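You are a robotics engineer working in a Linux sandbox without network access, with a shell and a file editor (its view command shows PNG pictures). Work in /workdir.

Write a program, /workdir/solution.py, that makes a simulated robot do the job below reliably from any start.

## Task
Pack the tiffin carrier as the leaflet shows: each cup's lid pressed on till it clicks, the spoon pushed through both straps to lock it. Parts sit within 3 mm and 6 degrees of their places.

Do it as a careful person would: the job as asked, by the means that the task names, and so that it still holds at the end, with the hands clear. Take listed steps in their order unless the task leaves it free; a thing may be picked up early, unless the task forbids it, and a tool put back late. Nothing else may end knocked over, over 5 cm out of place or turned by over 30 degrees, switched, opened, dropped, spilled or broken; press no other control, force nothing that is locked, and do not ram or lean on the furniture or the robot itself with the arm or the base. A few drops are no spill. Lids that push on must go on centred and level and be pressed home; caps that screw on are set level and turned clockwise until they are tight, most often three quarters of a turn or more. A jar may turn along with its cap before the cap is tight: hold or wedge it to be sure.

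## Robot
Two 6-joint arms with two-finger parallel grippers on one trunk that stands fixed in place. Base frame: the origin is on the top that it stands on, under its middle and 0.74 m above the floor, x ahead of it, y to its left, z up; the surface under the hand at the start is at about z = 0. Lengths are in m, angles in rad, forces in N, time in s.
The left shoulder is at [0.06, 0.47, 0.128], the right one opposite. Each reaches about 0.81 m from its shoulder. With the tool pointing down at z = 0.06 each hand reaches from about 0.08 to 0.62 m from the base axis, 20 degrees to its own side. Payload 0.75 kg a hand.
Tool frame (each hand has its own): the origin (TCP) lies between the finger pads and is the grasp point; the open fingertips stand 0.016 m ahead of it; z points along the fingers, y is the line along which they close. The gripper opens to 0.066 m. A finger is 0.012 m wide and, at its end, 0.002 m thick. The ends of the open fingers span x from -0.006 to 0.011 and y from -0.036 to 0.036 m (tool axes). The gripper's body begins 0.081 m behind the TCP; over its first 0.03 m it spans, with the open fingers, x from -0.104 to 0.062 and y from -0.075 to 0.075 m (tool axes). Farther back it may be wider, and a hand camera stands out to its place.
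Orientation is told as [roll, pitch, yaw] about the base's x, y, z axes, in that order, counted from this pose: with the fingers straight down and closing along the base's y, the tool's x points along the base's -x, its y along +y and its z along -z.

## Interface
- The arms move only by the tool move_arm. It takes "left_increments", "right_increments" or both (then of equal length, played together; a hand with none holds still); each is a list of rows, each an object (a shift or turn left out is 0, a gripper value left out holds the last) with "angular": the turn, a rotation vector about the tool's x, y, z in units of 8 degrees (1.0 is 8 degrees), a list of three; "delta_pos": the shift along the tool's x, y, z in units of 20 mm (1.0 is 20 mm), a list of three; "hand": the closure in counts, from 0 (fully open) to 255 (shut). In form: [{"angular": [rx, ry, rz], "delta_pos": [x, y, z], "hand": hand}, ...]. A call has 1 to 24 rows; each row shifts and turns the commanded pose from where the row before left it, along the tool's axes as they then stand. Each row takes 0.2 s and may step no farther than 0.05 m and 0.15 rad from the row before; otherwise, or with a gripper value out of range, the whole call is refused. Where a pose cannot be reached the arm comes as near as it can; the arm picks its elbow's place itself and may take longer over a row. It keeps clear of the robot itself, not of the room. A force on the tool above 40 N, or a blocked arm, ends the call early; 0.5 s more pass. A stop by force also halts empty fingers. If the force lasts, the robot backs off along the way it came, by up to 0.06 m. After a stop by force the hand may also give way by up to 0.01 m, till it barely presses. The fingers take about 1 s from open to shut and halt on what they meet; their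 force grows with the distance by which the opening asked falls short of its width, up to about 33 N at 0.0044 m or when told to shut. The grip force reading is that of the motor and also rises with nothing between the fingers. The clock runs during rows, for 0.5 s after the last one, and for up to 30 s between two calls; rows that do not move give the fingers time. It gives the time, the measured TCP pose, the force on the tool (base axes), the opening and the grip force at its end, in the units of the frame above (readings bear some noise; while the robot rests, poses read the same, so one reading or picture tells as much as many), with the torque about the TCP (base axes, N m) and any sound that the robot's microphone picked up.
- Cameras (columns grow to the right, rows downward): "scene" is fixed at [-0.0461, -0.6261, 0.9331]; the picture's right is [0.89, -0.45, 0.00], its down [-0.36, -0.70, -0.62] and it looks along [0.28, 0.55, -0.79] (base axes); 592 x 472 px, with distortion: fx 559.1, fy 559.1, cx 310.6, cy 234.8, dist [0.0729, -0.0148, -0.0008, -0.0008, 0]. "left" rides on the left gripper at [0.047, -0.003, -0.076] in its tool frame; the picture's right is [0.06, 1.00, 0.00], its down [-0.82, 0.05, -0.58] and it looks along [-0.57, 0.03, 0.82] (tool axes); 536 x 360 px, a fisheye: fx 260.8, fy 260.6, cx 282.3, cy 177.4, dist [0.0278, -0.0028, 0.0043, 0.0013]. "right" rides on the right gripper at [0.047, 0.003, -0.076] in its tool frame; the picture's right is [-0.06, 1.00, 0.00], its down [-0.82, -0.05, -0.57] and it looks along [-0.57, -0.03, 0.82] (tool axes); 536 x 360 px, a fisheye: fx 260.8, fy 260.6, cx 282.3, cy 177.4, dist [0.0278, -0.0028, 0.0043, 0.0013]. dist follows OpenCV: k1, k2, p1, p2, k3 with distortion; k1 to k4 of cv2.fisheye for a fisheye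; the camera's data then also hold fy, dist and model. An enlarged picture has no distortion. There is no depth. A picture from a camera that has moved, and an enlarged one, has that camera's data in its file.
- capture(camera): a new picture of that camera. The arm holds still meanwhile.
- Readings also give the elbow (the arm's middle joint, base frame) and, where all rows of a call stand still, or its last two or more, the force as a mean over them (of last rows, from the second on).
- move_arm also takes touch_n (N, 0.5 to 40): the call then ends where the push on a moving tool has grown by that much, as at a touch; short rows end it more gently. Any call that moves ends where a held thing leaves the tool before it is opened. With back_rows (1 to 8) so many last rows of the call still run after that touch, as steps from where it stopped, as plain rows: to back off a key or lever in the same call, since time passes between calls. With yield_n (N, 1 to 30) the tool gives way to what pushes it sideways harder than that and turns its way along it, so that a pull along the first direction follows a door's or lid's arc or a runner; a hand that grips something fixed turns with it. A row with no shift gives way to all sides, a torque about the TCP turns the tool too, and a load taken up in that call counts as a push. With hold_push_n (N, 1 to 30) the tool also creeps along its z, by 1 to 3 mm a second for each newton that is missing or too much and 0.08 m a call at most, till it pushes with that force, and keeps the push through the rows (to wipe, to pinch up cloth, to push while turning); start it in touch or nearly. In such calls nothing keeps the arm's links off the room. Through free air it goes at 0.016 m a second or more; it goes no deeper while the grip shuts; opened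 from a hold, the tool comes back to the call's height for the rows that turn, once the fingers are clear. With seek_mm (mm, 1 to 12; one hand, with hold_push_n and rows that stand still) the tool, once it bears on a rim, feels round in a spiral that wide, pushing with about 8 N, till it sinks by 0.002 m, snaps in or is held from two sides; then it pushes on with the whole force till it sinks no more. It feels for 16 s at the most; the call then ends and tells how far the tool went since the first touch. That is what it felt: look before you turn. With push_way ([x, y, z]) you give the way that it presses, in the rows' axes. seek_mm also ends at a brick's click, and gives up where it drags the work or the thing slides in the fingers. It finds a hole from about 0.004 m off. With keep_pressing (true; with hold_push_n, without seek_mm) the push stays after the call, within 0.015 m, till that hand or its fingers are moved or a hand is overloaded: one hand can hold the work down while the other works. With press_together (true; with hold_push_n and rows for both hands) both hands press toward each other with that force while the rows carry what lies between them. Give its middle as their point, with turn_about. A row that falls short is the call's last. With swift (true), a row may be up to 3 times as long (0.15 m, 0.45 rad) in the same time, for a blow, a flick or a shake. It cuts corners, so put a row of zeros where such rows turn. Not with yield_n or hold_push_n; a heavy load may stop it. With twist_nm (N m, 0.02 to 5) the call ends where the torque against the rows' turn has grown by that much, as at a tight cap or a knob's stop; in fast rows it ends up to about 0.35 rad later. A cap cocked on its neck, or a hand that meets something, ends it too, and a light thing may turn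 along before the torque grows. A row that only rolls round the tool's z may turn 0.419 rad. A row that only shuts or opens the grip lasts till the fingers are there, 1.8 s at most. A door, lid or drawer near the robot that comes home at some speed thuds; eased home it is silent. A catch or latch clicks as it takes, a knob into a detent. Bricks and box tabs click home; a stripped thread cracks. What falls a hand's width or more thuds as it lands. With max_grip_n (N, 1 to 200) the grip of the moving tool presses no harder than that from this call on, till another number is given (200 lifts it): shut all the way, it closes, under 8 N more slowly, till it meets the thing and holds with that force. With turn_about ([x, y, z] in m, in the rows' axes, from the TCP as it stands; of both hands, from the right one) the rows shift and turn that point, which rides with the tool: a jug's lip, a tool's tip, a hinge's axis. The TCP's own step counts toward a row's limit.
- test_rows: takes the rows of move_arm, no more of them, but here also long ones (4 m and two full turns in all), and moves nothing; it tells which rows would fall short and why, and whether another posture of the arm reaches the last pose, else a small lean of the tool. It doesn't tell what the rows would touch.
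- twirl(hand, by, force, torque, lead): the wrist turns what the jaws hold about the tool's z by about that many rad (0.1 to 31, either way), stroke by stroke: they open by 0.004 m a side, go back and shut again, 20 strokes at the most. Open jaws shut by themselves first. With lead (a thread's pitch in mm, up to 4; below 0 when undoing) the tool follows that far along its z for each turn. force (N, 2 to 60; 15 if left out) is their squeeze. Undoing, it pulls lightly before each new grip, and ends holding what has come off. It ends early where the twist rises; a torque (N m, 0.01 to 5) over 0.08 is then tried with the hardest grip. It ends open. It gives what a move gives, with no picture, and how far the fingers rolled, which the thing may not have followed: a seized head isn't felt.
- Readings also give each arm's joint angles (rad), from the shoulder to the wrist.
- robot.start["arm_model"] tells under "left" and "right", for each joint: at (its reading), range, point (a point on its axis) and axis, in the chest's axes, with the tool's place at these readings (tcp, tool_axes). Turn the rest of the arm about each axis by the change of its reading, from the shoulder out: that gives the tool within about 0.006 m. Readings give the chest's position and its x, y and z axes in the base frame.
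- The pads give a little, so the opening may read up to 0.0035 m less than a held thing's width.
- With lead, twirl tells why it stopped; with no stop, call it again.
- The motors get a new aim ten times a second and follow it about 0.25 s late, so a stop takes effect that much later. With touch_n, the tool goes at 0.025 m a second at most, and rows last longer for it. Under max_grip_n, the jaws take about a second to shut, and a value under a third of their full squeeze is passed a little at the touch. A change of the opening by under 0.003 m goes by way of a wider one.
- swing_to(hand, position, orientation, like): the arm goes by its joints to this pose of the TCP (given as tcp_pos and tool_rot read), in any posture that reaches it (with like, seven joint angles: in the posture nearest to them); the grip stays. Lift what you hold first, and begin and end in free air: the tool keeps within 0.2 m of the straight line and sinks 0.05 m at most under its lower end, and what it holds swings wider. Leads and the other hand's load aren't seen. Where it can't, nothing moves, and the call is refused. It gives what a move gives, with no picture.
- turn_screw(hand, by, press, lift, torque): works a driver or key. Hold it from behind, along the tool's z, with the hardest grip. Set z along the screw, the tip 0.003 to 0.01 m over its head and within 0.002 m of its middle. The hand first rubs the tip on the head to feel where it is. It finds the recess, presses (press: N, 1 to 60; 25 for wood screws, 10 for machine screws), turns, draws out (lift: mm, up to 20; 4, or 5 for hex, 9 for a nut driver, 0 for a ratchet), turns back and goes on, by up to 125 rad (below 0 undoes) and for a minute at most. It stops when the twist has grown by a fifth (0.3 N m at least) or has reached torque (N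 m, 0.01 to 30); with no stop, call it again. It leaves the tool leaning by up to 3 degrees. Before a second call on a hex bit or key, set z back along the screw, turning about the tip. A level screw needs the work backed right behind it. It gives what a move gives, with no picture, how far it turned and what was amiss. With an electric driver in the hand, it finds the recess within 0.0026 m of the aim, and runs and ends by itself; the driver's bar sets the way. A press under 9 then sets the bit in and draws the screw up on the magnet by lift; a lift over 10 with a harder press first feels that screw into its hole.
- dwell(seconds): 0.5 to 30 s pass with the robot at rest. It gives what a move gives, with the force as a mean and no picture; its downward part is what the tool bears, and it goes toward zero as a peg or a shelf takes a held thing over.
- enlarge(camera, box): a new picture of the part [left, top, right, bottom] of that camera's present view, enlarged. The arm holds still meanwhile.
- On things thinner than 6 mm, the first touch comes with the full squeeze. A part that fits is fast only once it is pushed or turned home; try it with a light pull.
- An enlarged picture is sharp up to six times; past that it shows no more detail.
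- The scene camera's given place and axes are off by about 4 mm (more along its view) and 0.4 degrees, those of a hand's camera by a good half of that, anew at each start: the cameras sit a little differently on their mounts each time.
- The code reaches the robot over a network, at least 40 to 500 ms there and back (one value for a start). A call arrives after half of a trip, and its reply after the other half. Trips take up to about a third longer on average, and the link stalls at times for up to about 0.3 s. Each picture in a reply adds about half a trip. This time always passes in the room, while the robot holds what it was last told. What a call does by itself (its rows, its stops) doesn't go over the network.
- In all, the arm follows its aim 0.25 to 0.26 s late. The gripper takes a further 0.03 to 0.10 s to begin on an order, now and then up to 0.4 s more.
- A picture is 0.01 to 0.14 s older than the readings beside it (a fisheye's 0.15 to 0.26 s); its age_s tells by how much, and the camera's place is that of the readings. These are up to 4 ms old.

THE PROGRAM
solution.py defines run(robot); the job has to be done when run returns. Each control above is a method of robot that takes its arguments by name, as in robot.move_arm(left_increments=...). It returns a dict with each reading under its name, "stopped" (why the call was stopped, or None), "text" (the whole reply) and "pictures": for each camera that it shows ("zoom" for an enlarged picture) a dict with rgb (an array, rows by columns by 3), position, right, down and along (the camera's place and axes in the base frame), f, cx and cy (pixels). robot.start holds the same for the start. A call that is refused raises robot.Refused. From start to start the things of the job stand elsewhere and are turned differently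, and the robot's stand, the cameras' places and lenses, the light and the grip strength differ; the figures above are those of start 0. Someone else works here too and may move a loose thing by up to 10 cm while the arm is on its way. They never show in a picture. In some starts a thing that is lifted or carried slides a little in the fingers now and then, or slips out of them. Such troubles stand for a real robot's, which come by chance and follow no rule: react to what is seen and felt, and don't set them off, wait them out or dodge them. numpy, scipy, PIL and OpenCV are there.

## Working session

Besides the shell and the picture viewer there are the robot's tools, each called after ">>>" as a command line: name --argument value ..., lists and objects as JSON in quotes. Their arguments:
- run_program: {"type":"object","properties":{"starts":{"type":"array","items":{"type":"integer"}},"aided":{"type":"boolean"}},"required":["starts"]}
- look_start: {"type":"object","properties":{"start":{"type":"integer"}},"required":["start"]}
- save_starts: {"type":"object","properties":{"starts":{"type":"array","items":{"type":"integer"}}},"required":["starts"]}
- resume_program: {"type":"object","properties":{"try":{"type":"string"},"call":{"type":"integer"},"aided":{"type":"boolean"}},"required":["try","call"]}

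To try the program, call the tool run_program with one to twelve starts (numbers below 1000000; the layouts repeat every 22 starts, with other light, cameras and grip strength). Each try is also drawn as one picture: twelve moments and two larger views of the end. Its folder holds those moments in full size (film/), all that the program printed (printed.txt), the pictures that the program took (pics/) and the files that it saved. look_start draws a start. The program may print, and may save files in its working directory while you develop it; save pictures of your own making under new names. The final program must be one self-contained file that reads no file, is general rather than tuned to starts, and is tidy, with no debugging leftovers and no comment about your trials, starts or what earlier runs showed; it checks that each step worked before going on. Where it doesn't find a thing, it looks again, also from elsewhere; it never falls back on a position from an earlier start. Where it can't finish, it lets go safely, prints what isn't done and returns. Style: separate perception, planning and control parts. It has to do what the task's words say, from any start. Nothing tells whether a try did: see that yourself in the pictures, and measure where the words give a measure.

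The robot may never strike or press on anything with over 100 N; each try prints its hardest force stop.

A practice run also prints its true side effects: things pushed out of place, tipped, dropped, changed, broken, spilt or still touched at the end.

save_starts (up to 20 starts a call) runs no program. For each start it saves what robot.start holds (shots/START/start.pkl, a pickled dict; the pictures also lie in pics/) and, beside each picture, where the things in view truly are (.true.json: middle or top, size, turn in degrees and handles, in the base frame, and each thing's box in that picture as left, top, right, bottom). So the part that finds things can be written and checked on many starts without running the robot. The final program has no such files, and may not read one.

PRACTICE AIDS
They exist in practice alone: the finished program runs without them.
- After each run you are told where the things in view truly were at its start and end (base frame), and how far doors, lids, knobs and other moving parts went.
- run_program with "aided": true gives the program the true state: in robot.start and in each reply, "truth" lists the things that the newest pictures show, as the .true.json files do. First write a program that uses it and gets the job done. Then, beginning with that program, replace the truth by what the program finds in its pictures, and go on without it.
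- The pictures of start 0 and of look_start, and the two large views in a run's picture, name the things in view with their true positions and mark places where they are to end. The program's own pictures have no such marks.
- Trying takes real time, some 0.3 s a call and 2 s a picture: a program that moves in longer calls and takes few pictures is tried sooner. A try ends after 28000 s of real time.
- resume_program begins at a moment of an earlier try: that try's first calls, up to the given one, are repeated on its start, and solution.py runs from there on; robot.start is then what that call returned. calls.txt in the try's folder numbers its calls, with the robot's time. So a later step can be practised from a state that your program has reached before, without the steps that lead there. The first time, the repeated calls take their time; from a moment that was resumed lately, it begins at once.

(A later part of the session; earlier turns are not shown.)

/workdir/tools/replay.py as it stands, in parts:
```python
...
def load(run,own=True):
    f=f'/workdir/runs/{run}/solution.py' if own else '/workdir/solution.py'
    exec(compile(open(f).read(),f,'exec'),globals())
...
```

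```bash
cd /workdir; cat tools/fake.py tools/replay.py tools/lib.py tools/mont.py tools/sub.py tools/worlds.py; ls runs; ls runs/013* | head -40
```

```text
# a kinematic stand-in for the robot: tests the planning and catches plain bugs before a real try
import sys,pickle,json,numpy as np
exec(compile(open('/workdir/solution.py').read(),'solution.py','exec'))
from scipy.spatial.transform import Rotation as Rot
from multiprocessing import Pool
class Fake:
    class Refused(Exception): pass
    def __init__(s,n):
        s.d=pickle.load(open(f'/tmp/world{n}.pkl','rb')); s.start=s.d['start']; s.start.pop('truth',0)
        s.truth=pickle.load(open(f'/tmp/sv{n}.pkl','rb'))['truth']
        s.T={h:Limb(h,s.start).pose() for h in HANDS}; s.w={h:0.066 for h in HANDS}; s.t=0
    def rep(s):
        r=dict(s.start,pictures={},stopped=None,text='time',time=s.t)
        for h in HANDS:
            r[h+'_tcp_pos']=s.T[h][:3,3].tolist(); r[h+'_tool_rot']=Rot.from_matrix(s.T[h][:3,:3]@TOOL_DOWN).as_euler('xyz').tolist(); r[h+'_grip_width']=s.w[h]
        return r
    def swing_to(s,**k): return s.rep()
    def move_arm(s,**k):
        json.dumps(k); s.t+=1
        for h in HANDS:
            rows=k.get(h+'_increments',[]); assert len(rows)<=24
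            for r in rows:
                d=np.array(r.get('delta_pos',[0,0,0]))*.02; a=np.array(r.get('angular',[0,0,0]))*8*DEG; assert norm(d)<=.05 and norm(a)<=.15
                s.T[h]=s.T[h]@pose(d,rot_of(a)); s.t+=.2
                if 'hand' in r: s.w[h]=.066*(1-r['hand']/255) or G['H'].grasp.width
        return s.rep()
G={}
Arm.command=lambda s,j,w,push=None: j
_press=Arm.press
def press(s,*a): _press(s,*a); s.clicked=True
Arm.press=press
Eyes.hand_picture=Eyes.scene_picture=Eyes.calibrate=Eyes.overview=lambda *a,**k: None
Eyes.measure=lambda *a,**k: True
class Search:
    def __init__(s,*a): pass
    def __getattr__(s,n): return lambda *a: []
def stock(s,picture):
    w=s.world
    if w.things: return
    for k,T in G['R'].d['things']:
        if k=='spoon': T[2,3]=.0162
        w.find(next(m for m in w.missing if m.kind==k),T,spread(1,.1,.05,1))
    for m in list(w.missing):
        for t in G['R'].truth:
            T=pose(t['centre'][:2]+[0],rot_z(t['yaw']*DEG))
            if KIND.get(t['name'],t['name'])==m.kind and m in w.missing and all(distance(x,T)>.04 for x in w.things): w.find(m,T,spread(1,.1,.05,1)); say('added',m.kind,T[:2,3]*1e3)
    for p in G['R'].d['rods']: w.note(ROD,p)
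    say('== frame',(s.frame.pose()[:2,3]*1e3).round(),round(yaw_of(s.frame.pose())/DEG))
Tracker.take_stock=stock
_hi=Handler.__init__
def hi(s,r): _hi(s,r); G['H']=s
Handler.__init__=hi
def one(n):
    DEV.lines=[]; DEV.log=[]; G['R']=Fake(n); run(G['R'])
    open(f'/tmp/fake{n}.txt','w').write('\n'.join(DEV.lines)+'\n')
    return n
if __name__=='__main__':
    Pool(2).map(one,[int(a) for a in sys.argv[1:]] or [0,1,2,3,26]+list(range(5,22)),1)
# replays a try's replies through its own program (or the present one); use: exec(open(..).read()) then play(run, ...)
import sys,pickle,json,glob,numpy as np,cv2
sys.path.insert(0,'/workdir/tools')
from mont import mont
class Halt(BaseException): pass
def load(run,own=True):
    f=f'/workdir/runs/{run}/solution.py' if own else '/workdir/solution.py'
    exec(compile(open(f).read(),f,'exec'),globals())
def loadlog(run):
    start,log=pickle.load(open(f'/workdir/runs/{run}/log.pkl','rb'))
    files=sorted((f for f in glob.glob(f'/workdir/runs/{run}/pics/*.png') if '/000_' not in f),key=lambda f:int(f.split('/')[-1].split('_')[0])); k=0
    for name,kw,d in log:
        for c,p in d['pictures'].items(): p['file']=files[k] if k<len(files) else None; k+=1
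    return start,log
def withrgb(p):
    im=cv2.imdecode(p['png'],1) if 'png' in p else cv2.imread(p['file'])
    return dict(p,rgb=im[...,::-1].copy())
class Replay:
    class Refused(Exception): pass
    def __init__(s,run,stop=None):
        s.start,s.log=loadlog(run); s.i=0; s.stop=stop or len(s.log)
    def __getattr__(s,name):
        def f(**kw):
            if s.i>=s.stop: raise Halt()
            n,k,d=s.log[s.i]
            if n!=name: print('DIVERGED at',s.i,n,name); raise Halt()
            s.i+=1
            return dict(d,pictures={c:withrgb(p) for c,p in d['pictures'].items()})
        return f
def dots(im,uv,col=(0,255,255),k=1,r=12):
    for u in uv:
        if abs(u).max()<5000: cv2.circle(im,(int((u[0]+.5)*k*16-8),int((u[1]+.5)*k*16-8)),r,col,-1,cv2.LINE_AA,4)
def bgr(rgb,k=1,gain=1.0): return cv2.resize(np.clip(rgb[...,::-1]*float(gain),0,255).astype(np.uint8),None,fx=k,fy=k,interpolation=cv2.INTER_CUBIC if k>=1 else cv2.INTER_AREA)
def play(name,stop=None,show=(),k=1.4,cols=2):
    ims={}; keep={}
    def hook(picture,anchor,fit):
        n=len(DEV.log); keep['picture']=picture
        if n in show:
            if n not in ims: ims[n]=bgr(picture.rgb,k,min(2.5,200/np.percentile(picture.rgb,97)))
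            px=fit.projection(fit.delta)[0]
            dots(ims[n],px[fit.hits>0],(0,255,255),k); dots(ims[n],px[fit.hits==0],(255,0,255),k)
    DEV.hook=hook; DEV.log=[]; DEV.lines=[]
    init=Packer.__init__
    def g(s,*a): init(s,*a); keep['P']=s
    Packer.__init__=g
    try: run(Replay(name,stop or (max(show) if show else None)))
    except Halt: pass
    Packer.__init__=init
    if ims: cv2.imwrite('/workdir/v/a.png',mont(list(ims.values()),min(cols,len(ims)),1,[str(n) for n in ims]))
    return keep
def crops(name,wanted,size=420,cols=4,stop=None):
    """wanted: {call: kind}; draws each fit enlarged"""
    ims=[];labels=[]
    def hook(picture,anchor,fit):
        n=len(DEV.log)
        if getattr(anchor,'kind','-')==wanted.get(n):
            px=fit.projection(fit.delta)[0]; c=(px.min(0)+px.max(0))/2; h=np.ptp(px,axis=0).max()*.58; k=size/2/h
            im=cv2.warpAffine(picture.rgb,np.c_[np.eye(2)*k,size/2-c*k],(size,size),flags=cv2.INTER_CUBIC); im=bgr(im,1,min(3,220/np.percentile(im,99)))
            q=(px-c)*k+size/2; dots(im,q[fit.hits>0],(0,255,255),1,16); dots(im,q[fit.hits==0],(255,0,255),1,16); ims.append(im); labels.append('%d q%.2f'%(n,fit.quality))
    DEV.hook=hook; DEV.log=[]; DEV.lines=[]
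    try: run(Replay(name,max(wanted)))
    except Halt: pass
    cv2.imwrite('/workdir/v/a.png',mont(ims,min(cols,len(ims)),1,labels))
import glob,sys,pickle,json,time,os
sys.path.insert(0,'/workdir/tools')
from mont import mont
for _f in sorted(glob.glob('/workdir/src/[0-8]*.py')): exec(compile(open(_f).read(),_f,'exec'))
np.set_printoptions(precision=2,suppress=True,linewidth=200)
def loadpic(f):
    d=json.load(open(f[:-4]+'.json')); d['rgb']=cv2.imread(f)[...,::-1].copy(); return d
KIND={'tiffin frame':'frame','tiffin cover':'cover','locking spoon':'spoon','cup lid':'lid'}
def truth_pose(t):
    k=KIND.get(t['name'],t['name'])
    return k,pose(t['centre'][:2]+[0.0134 if k=='spoon' else t['foot_top_z'][0]],rot_z(t['yaw']*DEG))
def shot(s):
    return pickle.load(open(f'/workdir/shots/{s}/start.pkl','rb')),json.load(open(f'/workdir/shots/{s}/pics/000_scene.true.json'))['things']
def dots(im,uv,col=(0,255,255),k=1):
    for u in uv:
        if abs(u).max()<5000: cv2.circle(im,(int((u[0]+.5)*k*16-8),int((u[1]+.5)*k*16-8)),12,col,-1,cv2.LINE_AA,4)
def bgr(rgb,k=1,gain=1.0): return cv2.resize(np.clip(rgb[...,::-1]*float(gain),0,255).astype(np.uint8),None,fx=k,fy=k,interpolation=cv2.INTER_CUBIC if k>=1 else cv2.INTER_AREA)
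import sys,cv2,numpy as np
def mont(ims,cols,scale=1.0,labels=None):
    ims=[cv2.resize(i,None,fx=scale,fy=scale,interpolation=cv2.INTER_AREA if scale<1 else cv2.INTER_CUBIC) for i in ims]
    h=max(i.shape[0] for i in ims); w=max(i.shape[1] for i in ims)
    rows=(len(ims)+cols-1)//cols
    out=np.zeros((rows*h,cols*w,3),np.uint8)
    for k,i in enumerate(ims):
        if i.ndim==2: i=cv2.cvtColor(i,cv2.COLOR_GRAY2BGR)
        i=i.copy()
        if labels: cv2.putText(i,labels[k],(3,14),0,0.45,(0,255,255),1)
        out[(k//cols)*h:(k//cols)*h+i.shape[0],(k%cols)*w:(k%cols)*w+i.shape[1]]=i
    return out
if __name__=='__main__':
    out,cols,scale=sys.argv[1],int(sys.argv[2]),float(sys.argv[3])
    fs=sys.argv[4:]
    cv2.imwrite(out,mont([cv2.imread(f) for f in fs],cols,scale,['/'.join(f.split('/')[-3::2])[-24:-4] for f in fs]))
def sub(f,a,b):
    import glob; f=glob.glob('/workdir/src/%s*'%f)[0] if len(f)==2 else f
    s=open(f).read(); assert s.count(a)==1,(f,s.count(a),a); open(f,'w').write(s.replace(a,b))
# caches what the survey finds on each layout, for the kinematic stand-in
exec(open('/workdir/exp/f1.py').read().split("def one")[0])
def one(s):
    d=SV(s); w,e=setup(d); T=Tracker(e); pic=Picture(d['mosaic'],'scene'); T.take_stock(pic)
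    r0=Search(e,pic).rods(); r1=[]
    for p in r0: w.note(ROD,p)
    for k in (0,4,5,3,2):
        rep,name,data=d['views'][k]
        for l in w.limbs.values(): l.read(rep); w.unsettle(l,np.full(6,.002))
        pic=Picture(data,name); e.check_mount(pic); e.align(pic); T.take_stock(pic)
        if name=='right':
            r1.append(sorted((p[:2,3]*1e3).round().astype(int).tolist()[::-1] for p in Search(e,pic).rods()))
            for p in Search(e,pic).rods(): w.note(ROD,p)
    pickle.dump(dict(start=d['start'],things=[(t.kind,t.pose()) for t in w.things],rods=[p for sh,p in w.clutter if sh is ROD]),open(f'/tmp/world{s}.pkl','wb'))
    print(s,[t.kind for t in w.missing],'z %.1f'%(w.loose('spoon')[0].pose()[2,3]*1e3),str([sorted((p[:2,3]*1e3).round().astype(int).tolist()[::-1] for p in r0)]+r1).replace(' ',''),flush=True)
if __name__=='__main__': Pool(2).map(one,[int(a) for a in sys.argv[1:]] or LAY,1)
003_start0
004_start0
005_start0
005_start11
005_start15
005_start3
006_start16
006_start17
006_start33
007_start17
008_start0
008_start10
009_start10
009_start5
010_start10
010_start13
010_start5
010_start7
011_start0
011_start1
011_start10
011_start11
011_start2
011_start26
011_start3
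011_start5
011_start6
011_start7
011_start8
011_start9
012_start12
012_start13
012_start14
012_start15
012_start16
012_start17
012_start18
012_start19
012_start20
012_start21
013_start0
013_start12
013_start17
013_start3
runs/013_start0:
calls.txt
dev.txt
film
film.png
log.pkl
pics
printed.txt
solution.py

runs/013_start12:
calls.txt
dev.txt
film
film.png
log.pkl
pics
printed.txt
solution.py

runs/013_start17:
calls.txt
dev.txt
film
film.png
log.pkl
pics
printed.txt
solution.py

runs/013_start3:
calls.txt
dev.txt
film
film.png
log.pkl
pics
printed.txt
solution.py
```

View /workdir/start0/pics/000_scene.png

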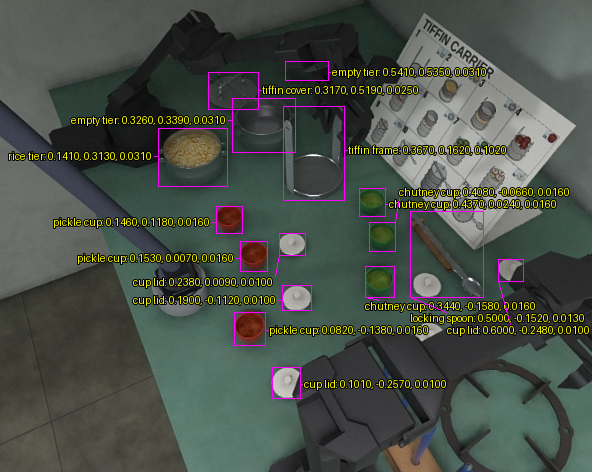

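```bash
cd /workdir && grep -n "== plan\|SETBACK" runs/013_start3/dev.txt | cut -c1-170; n=$(grep -n "== plan spoon" runs/013_start3/dev.txt | head -1 | cut -d: -f1); sed -n "$n,+45p" runs/013_start3/dev.txt | cut -c1-190
```

```text
50: 24    47 == plan rice tier at [273. 530.] by left cost 0.4/0.0 w 3 lean 0 cpu 0
163: 91   121 == plan empty tier at [473. 478.] by left cost 0.3/0.0 w 3 lean -0 cpu 0
283:162   199 == plan empty tier at [551. 722.] by left cost 0.3/0.0 w 3 lean 0 cpu 0
374:217   257 == plan chutney cup at [181. 273.] by left cost 0.3/0.0 w 3 lean -0 cpu 0
451:256   303 == plan lid at [455.  43.] by left cost 1.3/1.0 w 12 lean -15 cpu 0
464:264   316 ** SETBACK it is not where it was
465:265   316 == plan lid at [370.  -3.] by left cost 1.3/1.0 w 12 lean -15 cpu 0
544:303   362 == plan cover at [287. 724.] by left cost 0.2/0.0 w 8 lean 0 cpu 0
603:342   409 == plan spoon at [550.  73.] by right cost 10.9/3.3 w 13 lean -50 RELAY [260.  80.] cpu 2
618:355   440 ** SETBACK the arm stopped: stopped in row 18 (right hand): the held thing left the tool; the commanded pose is now the measured one
620:356   441 ** SETBACK it has slipped out of the fingers
621:357   441 == plan spoon at [395. 171.] by left cost 2.8/1.0 w 13 lean -15 cpu 0
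642:375   476 ** SETBACK the fingers missed it
643:375   476 == plan spoon at [398. 178.] by left cost 4.4/1.9 w 13 lean -28 cpu 0
653:379   482 ** SETBACK it has been moved
654:379   482 == plan spoon at [384. 184.] by left cost 2.8/1.0 w 13 lean -15 cpu 0
672:392   499 ** SETBACK the fingers missed it
673:392   499 == plan spoon at [383. 183.] by left cost 2.7/1.0 w 13 lean -15 cpu 0
692:406   518 ** SETBACK the fingers missed it
693:406   518 == plan spoon at [384. 184.] by left cost 2.7/1.0 w 13 lean -15 cpu 0
713:421   539 ** SETBACK the fingers missed it
714:421   539 == plan spoon at [384. 184.] by left cost 2.8/1.0 w 13 lean -15 cpu 0
734:435   559 ** SETBACK the fingers missed it
735:435   559 == plan spoon at [374. 189.] by left cost 4.3/3.0 w 13 lean -15 cpu 0
754:449   579 ** SETBACK the fingers missed it
755:449   579 == plan spoon at [378. 189.] by left cost 4.1/3.0 w 13 lean -15 cpu 0
774:463   600 ** SETBACK the fingers missed it
775:463   600 == plan spoon at [377. 190.] by left cost 4.1/3.0 w 13 lean -15 cpu 0
795:477   621 ** SETBACK the fingers missed it
796:477   621 == plan spoon at [389. 184.] by left cost 2.4/1.0 w 13 lean -15 cpu 0
806:481   627 ** SETBACK it has been moved
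807:481   627 == plan spoon at [406. 174.] by left cost 3.4/1.0 w 13 lean -15 cpu 0
825:494   644 ** SETBACK the fingers missed it
826:494   644 == plan spoon at [406. 174.] by left cost 3.4/1.9 w 13 lean -28 cpu 0
845:508   666 ** SETBACK the fingers missed it
846:508   666 == plan spoon at [409. 174.] by left cost 3.7/1.9 w 13 lean -28 cpu 0
865:522   686 ** SETBACK the fingers missed it
866:522   686 ** SETBACK no arm can bring the spoon to its place
342   409 == plan spoon at [550.  73.] by right cost 10.9/3.3 w 13 lean -50 RELAY [260.  80.] cpu 2
343   416   mv l [300 471 312] miss [0.3 0.6 1.7] dq [ 4.4 -1.2 -4.8 -2.1  0.2  6.3] F [2.4, 1.1, 3.8]
345   426   mv r [544   5  95] miss [-0.   0.1 -5.5] dq [ 0.7  7.5  1.5 -0.7 -3.7 -2.5] F [20.2, 12.9, -0.8]
346   426   grip 66.0 -> 66.0 0.1
347   426    fit right mount n 200 q 0.74 sur 1 [-0.   0.1 -0.1 -2.6  1.7  0.5]
347   426    fit right align n 749 q 0.64 sur 4 [-5.9  2.1  2.5 11.9  9.9 -3.1]
347   426    see right spoon True n 100 q 95/95 sur 3 [-1.5  0.3  0.9] [0.1 0.  0.4] err [8.8 0.5 0.7] yaw 0.1 tilt 0.0/0
348   429   mv r [542   5  52] miss [-2.2 -0.5 -4.5] dq [  1.    0.8  11.4   3.4  -1.5 -12.6] F [20.4, 13.3, -2.2]
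349   429    see right spoon True n 149 q 92/93 sur 3 [-0.9 -0.1 -1. ] [ 0.  -0.2  0.2] err [8.7 0.4 0.7] yaw 0.2 tilt 0.0/0
350   431   mv r [543   4  27] miss [-0.9 -1.3 -5. ] dq [-0.3  3.9  5.9 -2.  -1.4  1.5] F [20.7, 12.5, -3.5]
351   432   mv r [544   5  29] miss [ 0.3 -0.3 -0.4] dq [-0.6 -0.5  3.2  3.2 -3.4 -5.8] F [0.9, 1.6, -2.3]
352   433   grip 0.0 -> 11.9 32.7
353   436   mv r [544   4  71] miss [0.2 0.1 2.5] dq [-0.5 -3.2 -0.4  2.6  0.8 -5.5] F [-11.0, -6.4, -2.8]
354   436    see right spoon True n 74 q 82/78 sur 2 [-0.5 -0.7  2.8] [ 0.8 -0.7 -0.3] err [ 8.2 -2.6  3. ] yaw -0.2 tilt 1.3/2
355   440   !! move_arm stopped in row 18 (right hand): the held thing left the tool; the commanded pose is now the measured one ['stopped in row 18 (right hand): the held thing left the too
355   440 ** SETBACK the arm stopped: stopped in row 18 (right hand): the held thing left the tool; the commanded pose is now the measured one
356   441   grip 0.0 -> 0.0 25.7
356   441 ** SETBACK it has slipped out of the fingers
357   441 == plan spoon at [395. 171.] by left cost 2.8/1.0 w 13 lean -15 cpu 0
360   454   mv r [  69 -885  300] miss [  8.8  -5.3 -10.1] dq [20.6 26.5 -3.1  0.5 -1.8 17.1] F [0.0, -20.2, 11.4]
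361   458   mv l [370 112 200] miss [-1.7 -1.2  0.1] dq [-3.4 -2.2  2.6 -2.9 -2.3  0.6] F [6.3, -9.5, 5.5]
362   458    see scene frame True n 848 q 68/68 sur 1 [-0.  -0.1  0. ] [ 0. -0.  0.] err [ 6.7 -2.  -0.2] yaw 0.1 tilt 0.1/0
363   461   mv l [369 114  91] miss [-2.5  0.9 -2.1] dq [-2.6 -3.5 13.4 -1.5 -6.1 -6.2] F [-1.1, 1.0, -3.1]
364   462   grip 66.0 -> 66.0 0.0
365   462    fit left mount n 196 q 0.78 sur 2 [ 0.1  0.   0.  -4.2  1.9 -0.8]
365   462    fit left align n 743 q 0.68 sur 5 [ 0.4  1.5 -0.5 -4.5  6.4 -1.3]
365   462    see left spoon True n 151 q 94/92 sur 6 [ 3.3  8.1 -6.1] [ 0.1  0.1 -0.2] err [ 7.6 -1.9 -1.7] yaw 0.4 tilt 0.0/180
365   462    see left pickle cup True n 104 q 96/96 sur 3 [-0.   1.2  1.1] [-0.  0.  0.] err [ 6.4 -2.3  0. ] tilt 0.0/0
365   462    see left chutney cup True n 92 q 98/98 sur 10 [2.2 0.5 1.6] [-0.2 -0.2  0.2] err [ 6.  -3.2 -0. ] tilt 0.0/0
366   465   mv l [372 120  42] miss [-1.5  0.1 -1.8] dq [-3.2  2.5  3.1  1.6 -0.2 -3.3] F [-0.9, 0.5, -3.4]
367   465    see left spoon True n 202 q 95/90 sur 4 [-0.   0.8 -1.4] [ 0.1 -0.  -0.1] err [ 6.5 -2.  -4.5] yaw 0.3 tilt 0.0/180
368   467   mv l [372 121  19] miss [-2.  -0.   0.7] dq [-2.8 -1.7  0.6 -2.4  6.2 -0.6] F [0.1, 1.0, -2.5]
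369   468   mv l [372 120  18] miss [-1.3 -0.9  3. ] dq [-3.6 -7.5  2.2  0.3  1.5 -1.4] F [-1.2, 1.6, 0.2]
370   469   mv l [373 120  18] miss [-1.  -1.1  3. ] dq [-2.6 -7.3  1.4 -1.3  0.6  4. ] F [1.8, -4.5, 2.5]
371   470   mv l [373 120  18] miss [-0.9 -1.2  3. ] dq [-1.9 -7.7  1.6 -3.  -0.6  5.2] F [7.2, -11.5, 4.7]
372   472   mv l [373 120  19] miss [-0.6 -0.8  3.6] dq [-0.8 -8.8  1.4 -3.2  0.9  4.7] F [1.4, -3.1, 0.6]
373   473   mv l [373 120  19] miss [-0.4 -0.8  3.6] dq [-1.5 -8.4  1.2 -0.6  0.9  1.3] F [1.4, -4.8, 3.1]
374   474   grip 0.0 -> 0.0 23.5
375   476   grip 40.0 -> 39.8 0.1
375   476 ** SETBACK the fingers missed it
375   476 == plan spoon at [398. 178.] by left cost 4.4/1.9 w 13 lean -28 cpu 0
376   479   mv l [375 120 103] miss [-0.3 -0.1  2.3] dq [ 1.  -7.4  3.4 -3.9 -3.4  4.3] F [2.7, -3.3, 1.9]
377   481   mv l [372 118  97] miss [-0.5 -0.4 -2.6] dq [-2.3  5.4  0.8  2.2 -1.2  0.2] F [-5.9, 8.5, -4.8]
378   482   grip 66.0 -> 66.0 0.0
379   482    fit left mount n 196 q 0.77 sur 2 [ 0.1  0.  -0.  -4.1  2.1 -0.5]
379   482    fit left align n 923 q 0.59 sur 6 [-0.8  0.5 -1.8 -2.6  8.3  1.9]
```

View /workdir/runs/013_start3/film.png

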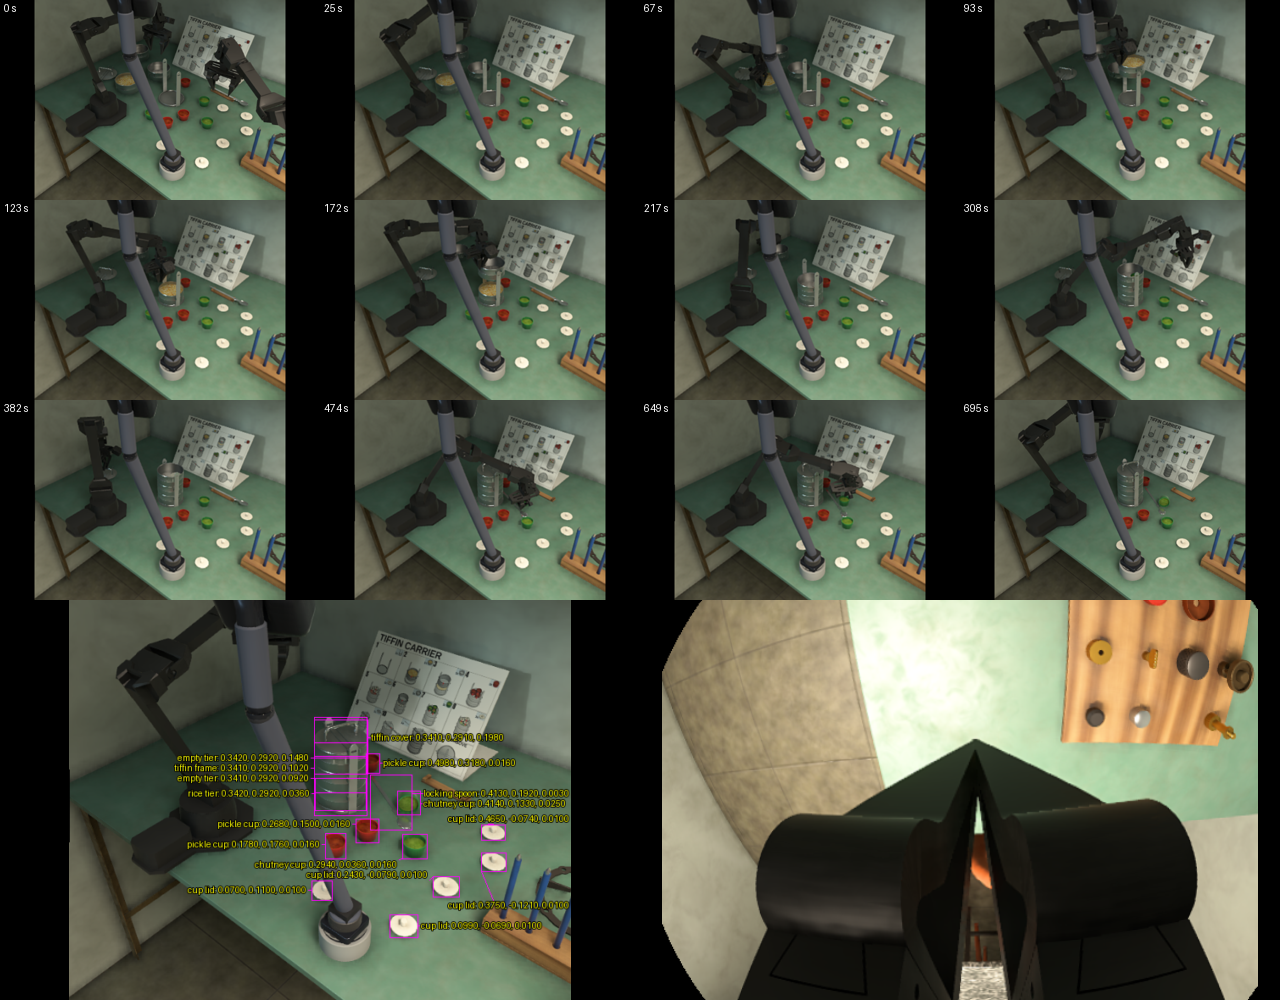

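```bash
cd /workdir && grep "== plan\|SETBACK\| AT " runs/013_start12/dev.txt | cut -c1-130 | sed 's/empty tier/ET/; s/rice tier/RT/; s/  */ /g' | head -150
```

```text
 19 33 == plan RT at [256. 533.] by left cost 0.4/0.0 w 3 lean 0 cpu 0
 27 50 ** SETBACK it is not where it was
 29 50 == plan RT at [258. 588.] by left cost 0.4/0.0 w 3 lean 0 cpu 0
 44 77 AT RT True [ 1.6 1.5 240.8] [ 1.4 1.4 -0.3] 
 47 80 AT RT True [ 1.4 -0.1 204. ] [ 0.1 -0.3 -0.4] 
 50 83 AT RT True [ 0.8 0.4 194. ] [ 0.1 -0.3 -0. ] 
 53 86 AT RT True [ 3.7 1.7 187.7] [ 0.8 -4.7 -0.2] 
 56 89 AT RT True [ 0.6 -0.8 193. ] [-1. -0.3 -0.7] 
 59 91 AT RT True [ 4.5 1.5 186.9] [ 0.7 -5. 0.3] 
 62 95 AT RT True [ 1.5 -0.9 192.1] [-1.3 -0.5 0.5] 
 66 99 AT RT True [ 0.4 -0.2 186.2] [-0.1 0.1 -0.1] 
 69 102 AT RT True [ 0.3 0. 161.1] [-0. -0. -0.1] 
 72 105 AT RT True [ 0.3 0.3 149.6] [0.1 0.1 0.1] 
 75 108 AT RT True [ -0. -0.4 130.6] [-0.1 0.1 -0.1] 
 78 112 AT RT True [ 1.1 -1.2 68.7] [-1.3 -0.2 -0.9] 
 82 118 AT RT True [-0.5 0.3 6.6] [-0. 0.2 -0.1] 
 85 121 AT RT True [ 0.1 0. -0.6] [-0.1 -0. 0.1] 
 91 127 AT RT True [-0.7 -0.6 -0.4] [-0.5 0.2 0.7] 
 91 127 == plan ET at [451. 542.] by left cost 0.4/0.0 w 3 lean -0 cpu 0
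 97 142 ** SETBACK it has been moved
 97 142 == plan ET at [449. 541.] by left cost 0.3/0.0 w 3 lean 0 cpu 0
100 146 ** SETBACK it has been moved
100 146 == plan ET at [450. 542.] by left cost 0.4/0.0 w 3 lean -0 cpu 0
116 172 AT ET True [ 1.6 -0.4 189.5] [0.2 0.3 1.4] 
119 175 AT ET True [ 0.1 -0.4 150. ] [ 0.3 -0.1 0. ] 
122 178 AT ET True [ 0.6 -0.9 138.2] [0. 0.1 0.1] 
125 181 AT ET True [ -5.5 1.1 129.5] [ 0.1 0. -0. ] 
128 184 AT ET True [ -3.4 -0.5 136.9] [ 0.5 0.8 -1.6] 
131 186 AT ET True [ 1.5 -0.3 150.9] [-0.3 -0.2 0.7] 
135 191 AT ET True [ 0.9 -0.9 137.9] [-0.5 -0.1 0.1] 
138 193 AT ET True [ 1. -2. 132.7] [-1.3 -4.7 0.8] 
141 196 AT ET True [ 4.1 -2.3 138. ] [ 0.5 -0.1 0.2] 
144 199 AT ET True [ 1.5 0.7 148.8] [0.4 0. 0.4] 
147 202 AT ET True [ -0.6 -0.3 137.6] [ 0.1 0.2 -0.1] 
150 205 AT ET True [ 0.3 -0.2 128.9] [ 0.1 0. -0. ] 
153 208 AT ET True [ -2.9 1.7 106.3] [-0. -0.1 1.3] 
156 211 AT ET True [ 2.2 -1. 129.8] [-0.1 0.3 -1.7] 
159 214 AT ET True [ 1.8 -0.6 138.5] [ 0.2 -0.1 0.3] 
162 217 AT ET True [ 3.2 -0.4 131.7] [-1.1 -5.1 -0.2] 
165 220 AT ET True [ 0.6 0.4 137.8] [ 0.3 -0.2 0. ] 
168 223 AT ET True [ -2.1 -0.5 130.2] [0.1 0. 3.1] 
171 226 AT ET True [ 3.4 0.3 138.1] [ 0.3 0. -2.5] 
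172 228 ** SETBACK it does not go in
175 229 AT ET True [ -1.4 -0.2 150.3] [ 0.2 0.1 -2.4] 
179 234 AT ET True [ 1.3 -0. 137.7] [0. 0.1 2.4] 
183 239 AT ET True [ 0.1 -0.6 129.4] [-0. -0.2 0.2] 
186 242 AT ET True [ 0.1 -0.7 106.8] [-0.1 -0.1 -0. ] 
189 245 AT ET True [ 0.4 -0.1 93.2] [0. 0. 0.2] 
192 248 AT ET True [ 0.1 -0.3 74.6] [0.1 0. 0. ] 
195 252 AT ET True [-0.2 0.3 15.4] [0.1 0.2 0.2] 
198 254 AT ET True [ 0.4 -0.8 7.9] [-0.2 -0.2 -0. ] 
201 257 AT ET True [ 0.4 -0.3 0.5] [-0.2 -0.2 0.1] 
207 264 AT ET True [ 0.6 -0.9 0. ] [ 0.8 -0.7 -1.5] 
207 264 == plan ET at [549. 719.] by left cost 0.9/0.8 w 3 lean -12 cpu 0
226 299 AT ET True [ 1.1 -0.7 130.1] [0. 0. 0.1] 
229 303 AT ET True [ 0.2 0.5 94.5] [ 0.1 -0. -0.5] 
232 306 AT ET True [-0.1 0.1 82.5] [-0.2 0. 0.5] 
235 308 AT ET True [ 4.4 0.8 74. ] [ 1.1 -7.4 1.7] 
238 312 AT ET True [ 1.8 -0.1 80.1] [-0.9 -0.8 -1.3] 
242 317 AT ET True [ 4.7 1.1 74.8] [ 0.8 -5.5 0.7] 
245 320 AT ET True [ 1.6 -0.4 80.5] [-0.6 -0.3 -0.5] 
248 322 AT ET True [ 3.6 1.5 75.9] [ 0.8 -4.1 0. ] 
251 326 AT ET True [ 0.4 0.1 81.2] [-0.2 -0. -0.2] 
254 328 AT ET True [ 5.4 0.6 74.1] [ 0.7 -6.1 -3.4] 
257 332 AT ET True [ 1.3 -1.4 81. ] [-1.4 -0.9 0.9] 
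261 336 AT ET True [ 2.1 0.5 77.7] [ 1.7 -2.9 2.5] 
264 340 AT ET True [ 2.5 -1.2 80.4] [-1. -0.8 -0.2] 
268 344 AT ET True [ 3.2 0.9 75.3] [ 1.1 -4. 1.5] 
271 347 AT ET True [ 3.1 -1.2 81.2] [-1.8 -2. -1.8] 
274 350 AT ET True [ 0.2 0.1 94. ] [0.1 0.2 0.2] 
277 353 AT ET True [-0.8 0. 83.7] [-1. 1. 1.] 
281 357 AT ET True [ 1.5 1.8 72.6] [ 1. -1.4 -2.8] 
282 360 ** SETBACK it does not go in
285 361 AT ET True [-0.6 0.9 81.2] [0.4 1.4 1.2] 
289 365 AT ET True [-0. 1. 72.4] [0. 0.1 0.4] 
292 369 AT ET True [ 0.3 -0.2 50. ] [0.1 0.1 0.2] 
295 371 AT ET True [ 0.3 0.9 38.8] [0.2 0. 0.3] 
298 375 AT ET True [ 0.9 -2.2 18.5] [-1.2 -0.9 -0. ] 
302 379 AT ET True [ 0.3 -1.3 7.5] [-0.5 -0.1 0.2] 
305 382 AT ET True [ 0.1 -0.5 0.5] [-0. -0.1 -0.1] 
311 389 AT ET True [-1.2 -1.4 0.9] [ 0.6 -0.2 0.9] 
311 389 == plan chutney cup at [371. 382.] by left cost 0.0/0.0 w 3 lean 0 cpu 0
326 415 AT chutney cup True [ 1.1 -1. 116. ] [-0.2 0.1 -0. ] 
329 419 AT chutney cup True [ 0.1 1. 67.6] [-0.3 -0.1 0. ] 
332 422 AT chutney cup True [ 0.1 0. 36.6] [-0.2 0.1 -0. ] 
335 425 AT chutney cup True [ 0. 0.5 19.5] [-0.1 -0. 0. ] 
338 428 AT chutney cup True [ 0.5 -0.9 4.8] [-0.3 0. -0. ] 
342 432 AT chutney cup True [0.3 1. 0. ] [-0.2 -0.2 0. ] 
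348 440 AT chutney cup True [-0.1 0.5 0.3] [-0.7 0.1 -0. ] 
348 440 == plan lid at [340. 112.] by left cost 0.6/0.0 w 12 lean -0 cpu 0
364 469 AT lid True [ 2.7 0.4 101.7] [0.6 0.4 0. ] 
367 474 AT lid True [-0.1 -0.2 40.9] [-1. 1.7 -0. ] 
370 477 AT lid True [-0.1 -0.3 19.8] [-0.1 -0.1 0. ] 
373 480 AT lid True [0.2 0.4 7.7] [0.2 0.3 0. ] 
376 483 AT lid True [0.9 0.2 0.7] [ 0.3 -0.6 -0. ] 
380 486 AT lid True [0.3 1.1 0.1] [-0.3 -0. 0. ] 
387 494 AT lid True [-0.2 -0. -0.1] [-1.1 1.3 -0. ] 
387 494 == plan cover at [321. 790.] by left cost 0.3/0.0 w 8 lean 0 cpu 0
407 532 AT cover True [ 0.4 -0.2 54.1] [ 0.4 -0.3 0.2] 
410 535 AT cover True [ 1. -1.1 38.1] [0. 0. 0.4] 
413 538 AT cover True [ 0.6 -1.1 26.2] [ 0. -0.1 -0.1] 
416 540 AT cover True [ 0.8 0.5 16.8] [-0. 0.1 0.3] 
419 543 AT cover True [-0. -1.3 7.2] [-1.4 0.5 -0.2] 
422 546 AT cover True [-0.2 -1.3 0.7] [0.3 0.2 0. ] 
428 552 AT cover True [-0.8 -1.6 -0. ] [ 0.8 -0.5 -0.4] 
428 552 == plan spoon at [515. 16.] by right cost 9.3/1.9 w 13 lean -28 RELAY [340. 160.] cpu 2
442 586 ** SETBACK the fingers missed it
442 586 == plan spoon at [515. 16.] by right cost 9.4/1.9 w 13 lean -28 RELAY [340. 160.] cpu 2
457 610 AT spoon True [ 1.7 -3.1 84.9] [0.2 0.1 0.1] tip [129.9 -43.8 85.4]
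460 614 AT spoon True [-2.2 -2.3 47.1] [ 4.2 0.7 -0.1] tip [131.5 -41. 48.8]
463 618 AT spoon True [-1.3 -1.5 4.1] [-0.8 -0.1 -0.1] tip [132.1 -43.1 4.1]
467 622 AT spoon True [ 1. -0.5 1.9] [-0.4 -0. -0.3] tip [133. -45.6 2.2]
473 629 AT spoon True [ 0. -0.9 1.3] [-0. -0.1 -0.2] tip [132.6 -44.6 1.5]
473 629 == plan spoon at [340. 161.] by left cost 1.4/0.0 w 13 lean 1 cpu 0
490 668 AT spoon True [178.3 -0.5 54.4] [ 2. -1.5 0.9] tip [-87.1 2.3 236.2]
493 672 AT spoon True [185.5 -0.9 0.1] [-0.4 -0.1 -0. ] tip [-94.8 0.9 184.9]
496 675 AT spoon True [162.9 -0.8 0.1] [-0.3 0.1 -0.2] tip [-72.2 0.4 185. ]
499 678 AT spoon True [152.9 0.2 0.8] [-0.1 0.2 -0.2] tip [-62.2 -0.6 185.8]
502 681 AT spoon True [134.7 -5.1 -2.7] [-1. -1.2 0.9] tip [-44.1 6.9 179.3]
505 685 AT spoon True [153.2 -0.4 -0.4] [ 0.9 -1.6 2.2] tip [-62.6 4.9 181. ]
508 688 AT spoon True [162.3 0.8 0.1] [ 1. -0.6 0.2] tip [-71.6 -0.5 183.6]
512 692 AT spoon True [159.5 -1.2 0.8] [-0.1 0.5 -2.5] tip [-68.9 -3.9 186.4]
515 695 AT spoon True [163.1 -1.3 -0.6] [-0.4 -0.3 0.4] tip [-72.4 2.2 183.5]
519 699 AT spoon True [160.4 -2. -1.2] [ 0. -1.1 1.2] tip [-69.8 4.5 181.3]
522 702 AT spoon True [161.8 2. 3. ] [ 0.2 2.1 -2.9] tip [-71.3 -7.9 192.1]
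525 705 AT spoon True [185.7 1.3 0.2] [ 0.6 0.3 -0.2] tip [-95. -1.6 185.8]
528 709 AT spoon True [162. -0.4 -1.5] [ 0. -0.2 0.2] tip [-71.3 0.7 182.8]
532 713 AT spoon True [152.1 -0.4 -0.4] [ 0. -0. 0.2] tip [-61.4 0.8 184.3]
535 716 AT spoon True [134.1 -4.2 -1.6] [-1.2 -1.2 1. ] tip [-43.5 6.4 180.4]
538 719 AT spoon True [152.7 0.4 -0.7] [ 0.2 -0.7 1.4] tip [-62. 2.4 182.5]
542 724 AT spoon True [134.7 -2.6 -1.6] [-0.8 -1. 1.4] tip [-44.1 5.5 180.8]
545 727 AT spoon True [153.6 -1. -0.8] [ 0.7 -1. 1.2] tip [-62.9 3.5 181.8]
548 730 AT spoon True [162.1 0.6 1.1] [ 0.2 0.2 -1.9] tip [-71.4 -4.5 186.2]
551 734 AT spoon True [185.4 -0.2 0.3] [ 0.2 0.3 -0.5] tip [-94.7 -1. 185.8]
552 737 ** SETBACK it does not go in
555 738 AT spoon True [162.6 -0.6 0.2] [ 0.4 -0. -0.2] tip [-71.9 0.2 184.9]
558 741 AT spoon True [152. -1.2 -2.1] [-0.4 -1.1 1.5] tip [-61.4 4.4 180.2]
561 744 AT spoon True [162.3 2.3 0.8] [ 0.3 0.8 -1.4] tip [-71.6 -5.1 187.2]
564 747 AT spoon True [185.1 -0.2 -0.1] [ 0.2 -0.2 -0.1] tip [-94.4 -0.1 184.4]
567 750 AT spoon True [163.5 0.4 0.9] [ 0.1 0.4 -0. ] tip [-72.8 -0.5 186.5]
571 755 AT spoon True [153. -2.1 -1.8] [-0.5 -1. 1.2] tip [-62.3 4.7 180.7]
574 758 AT spoon True [163.8 -0.9 -0.7] [ 0.2 -0.5 0.5] tip [-73.1 2. 183.1]
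578 762 AT spoon True [159.1 -1.8 0.4] [-0.2 0.6 -2.8] tip [-68.5 -4. 186.5]
581 766 AT spoon True [163.7 0.6 -0.5] [ 0.1 -0.4 0.6] tip [-73. 0.7 183.4]
586 772 AT spoon True [158.9 -5.4 -0.9] [-0.4 0.2 -2.7] tip [-68.3 -0.3 184.2]
589 775 AT spoon True [162.5 1.4 1.2] [-0.2 0.8 -0.8] tip [-71.7 -3.1 187.7]
593 779 AT spoon True [153.7 -2.1 -1.4] [-0.3 -0.7 1.3] tip [-63.1 4.8 181.8]
596 782 AT spoon True [162.9 -0.5 -0.6] [ 0.3 -0.7 0.2] tip [-72.3 1. 182.8]
601 788 AT spoon True [159.1 -0.9 0.5] [-0.2 0.8 -2.9] tip [-68.5 -5. 186.9]
604 791 AT spoon True [162.3 1. 0.5] [ 0.2 0.6 -0.2] tip [-71.6 -1.4 186.5]
```

```bash
cd /workdir && python3 -c "
import pickle
s,l=pickle.load(open('runs/013_start12/log.pkl','rb'))
for i in range(len(l)-1,0,-1):
    if l[i][2].get('truth'):
        for t in l[i][2]['truth'][:16]:
            if 'cup' not in t['name']: print(i,t)
        break
print(s.keys()); print(s['text'][-900:])
"; ls /tmp/world*.pkl | wc -l; ls /tmp/sv*.pkl | wc -l
```

```text
637 {'name': 'tiffin frame', 'centre': [0.218, 0.307, 0.102], 'size': [0.138, 0.138, 0.203], 'yaw': 13.0, 'tilt': 0, 'foot_top_z': [0.0, 0.203]}
637 {'name': 'rice tier', 'centre': [0.218, 0.307, 0.036], 'size': [0.148, 0.129, 0.062], 'yaw': -166.0, 'tilt': 0, 'foot_top_z': [0.005, 0.067]}
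637 {'name': 'empty tier', 'centre': [0.219, 0.307, 0.092], 'size': [0.148, 0.129, 0.062], 'yaw': -166.0, 'tilt': 0, 'foot_top_z': [0.061, 0.123]}
637 {'name': 'empty tier', 'centre': [0.218, 0.308, 0.148], 'size': [0.148, 0.129, 0.062], 'yaw': 13.0, 'tilt': 0, 'foot_top_z': [0.117, 0.179]}
637 {'name': 'tiffin cover', 'centre': [0.218, 0.307, 0.198], 'size': [0.148, 0.129, 0.05], 'yaw': -166.0, 'tilt': 0, 'foot_top_z': [0.173, 0.223]}
637 {'name': 'locking spoon', 'centre': [0.19, 0.3, 0.182], 'size': [0.239, 0.031, 0.006], 'yaw': -166.0, 'tilt': 1, 'foot_top_z': [0.176, 0.188]}
dict_keys(['stopped', 'text', 'time', 'left_tcp_pos', 'left_tool_rot', 'left_force', 'left_wrist_torque', 'left_grip_width', 'left_grasp_force', 'left_joint angles', 'left_elbow', 'right_tcp_pos', 'right_tool_rot', 'right_force', 'right_wrist_torque', 'right_grip_width', 'right_grasp_force', 'right_joint angles', 'right_elbow', 'chest position', 'chest axes', 'truth', 'pictures', 'arm_model'])
time: 0.0
left_tcp_pos: [0.3958, 0.4163, 0.2869]
left_tool_rot: [0.002, 0.009, 0.0]
left_force: [-1.0, -0.4, 0.0]
left_wrist_torque: [0.0, -0.06, 0.01]
left_grip_width: 0.066
left_grasp_force: 0.1
left_joint angles: [0.159, -0.04, 0.0, 1.421, 0.0, 1.772, 0.159]
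left_elbow: [0.1071, 0.4619, 0.43]
right_tcp_pos: [0.3958, -0.47, 0.2051]
right_tool_rot: [-0.003, 0.009, 0.005]
right_force: [0.0, 0.0, 0.3]
right_wrist_torque: [0.02, 0.06, -0.03]
right_grip_width: 0.066
right_grasp_force: 0.1
right_joint angles: [0.002, -0.068, 0.0, 1.728, -0.003, 1.491, -0.003]
right_elbow: [0.099, -0.47, 0.431]
chest position: [0.0, -0.0, 0.1279]
chest axes: [[1.0, 0.0, 0.0], [0.0, 1.0, 0.0], [0.0, 0.0, 1.0]]
22
22
```

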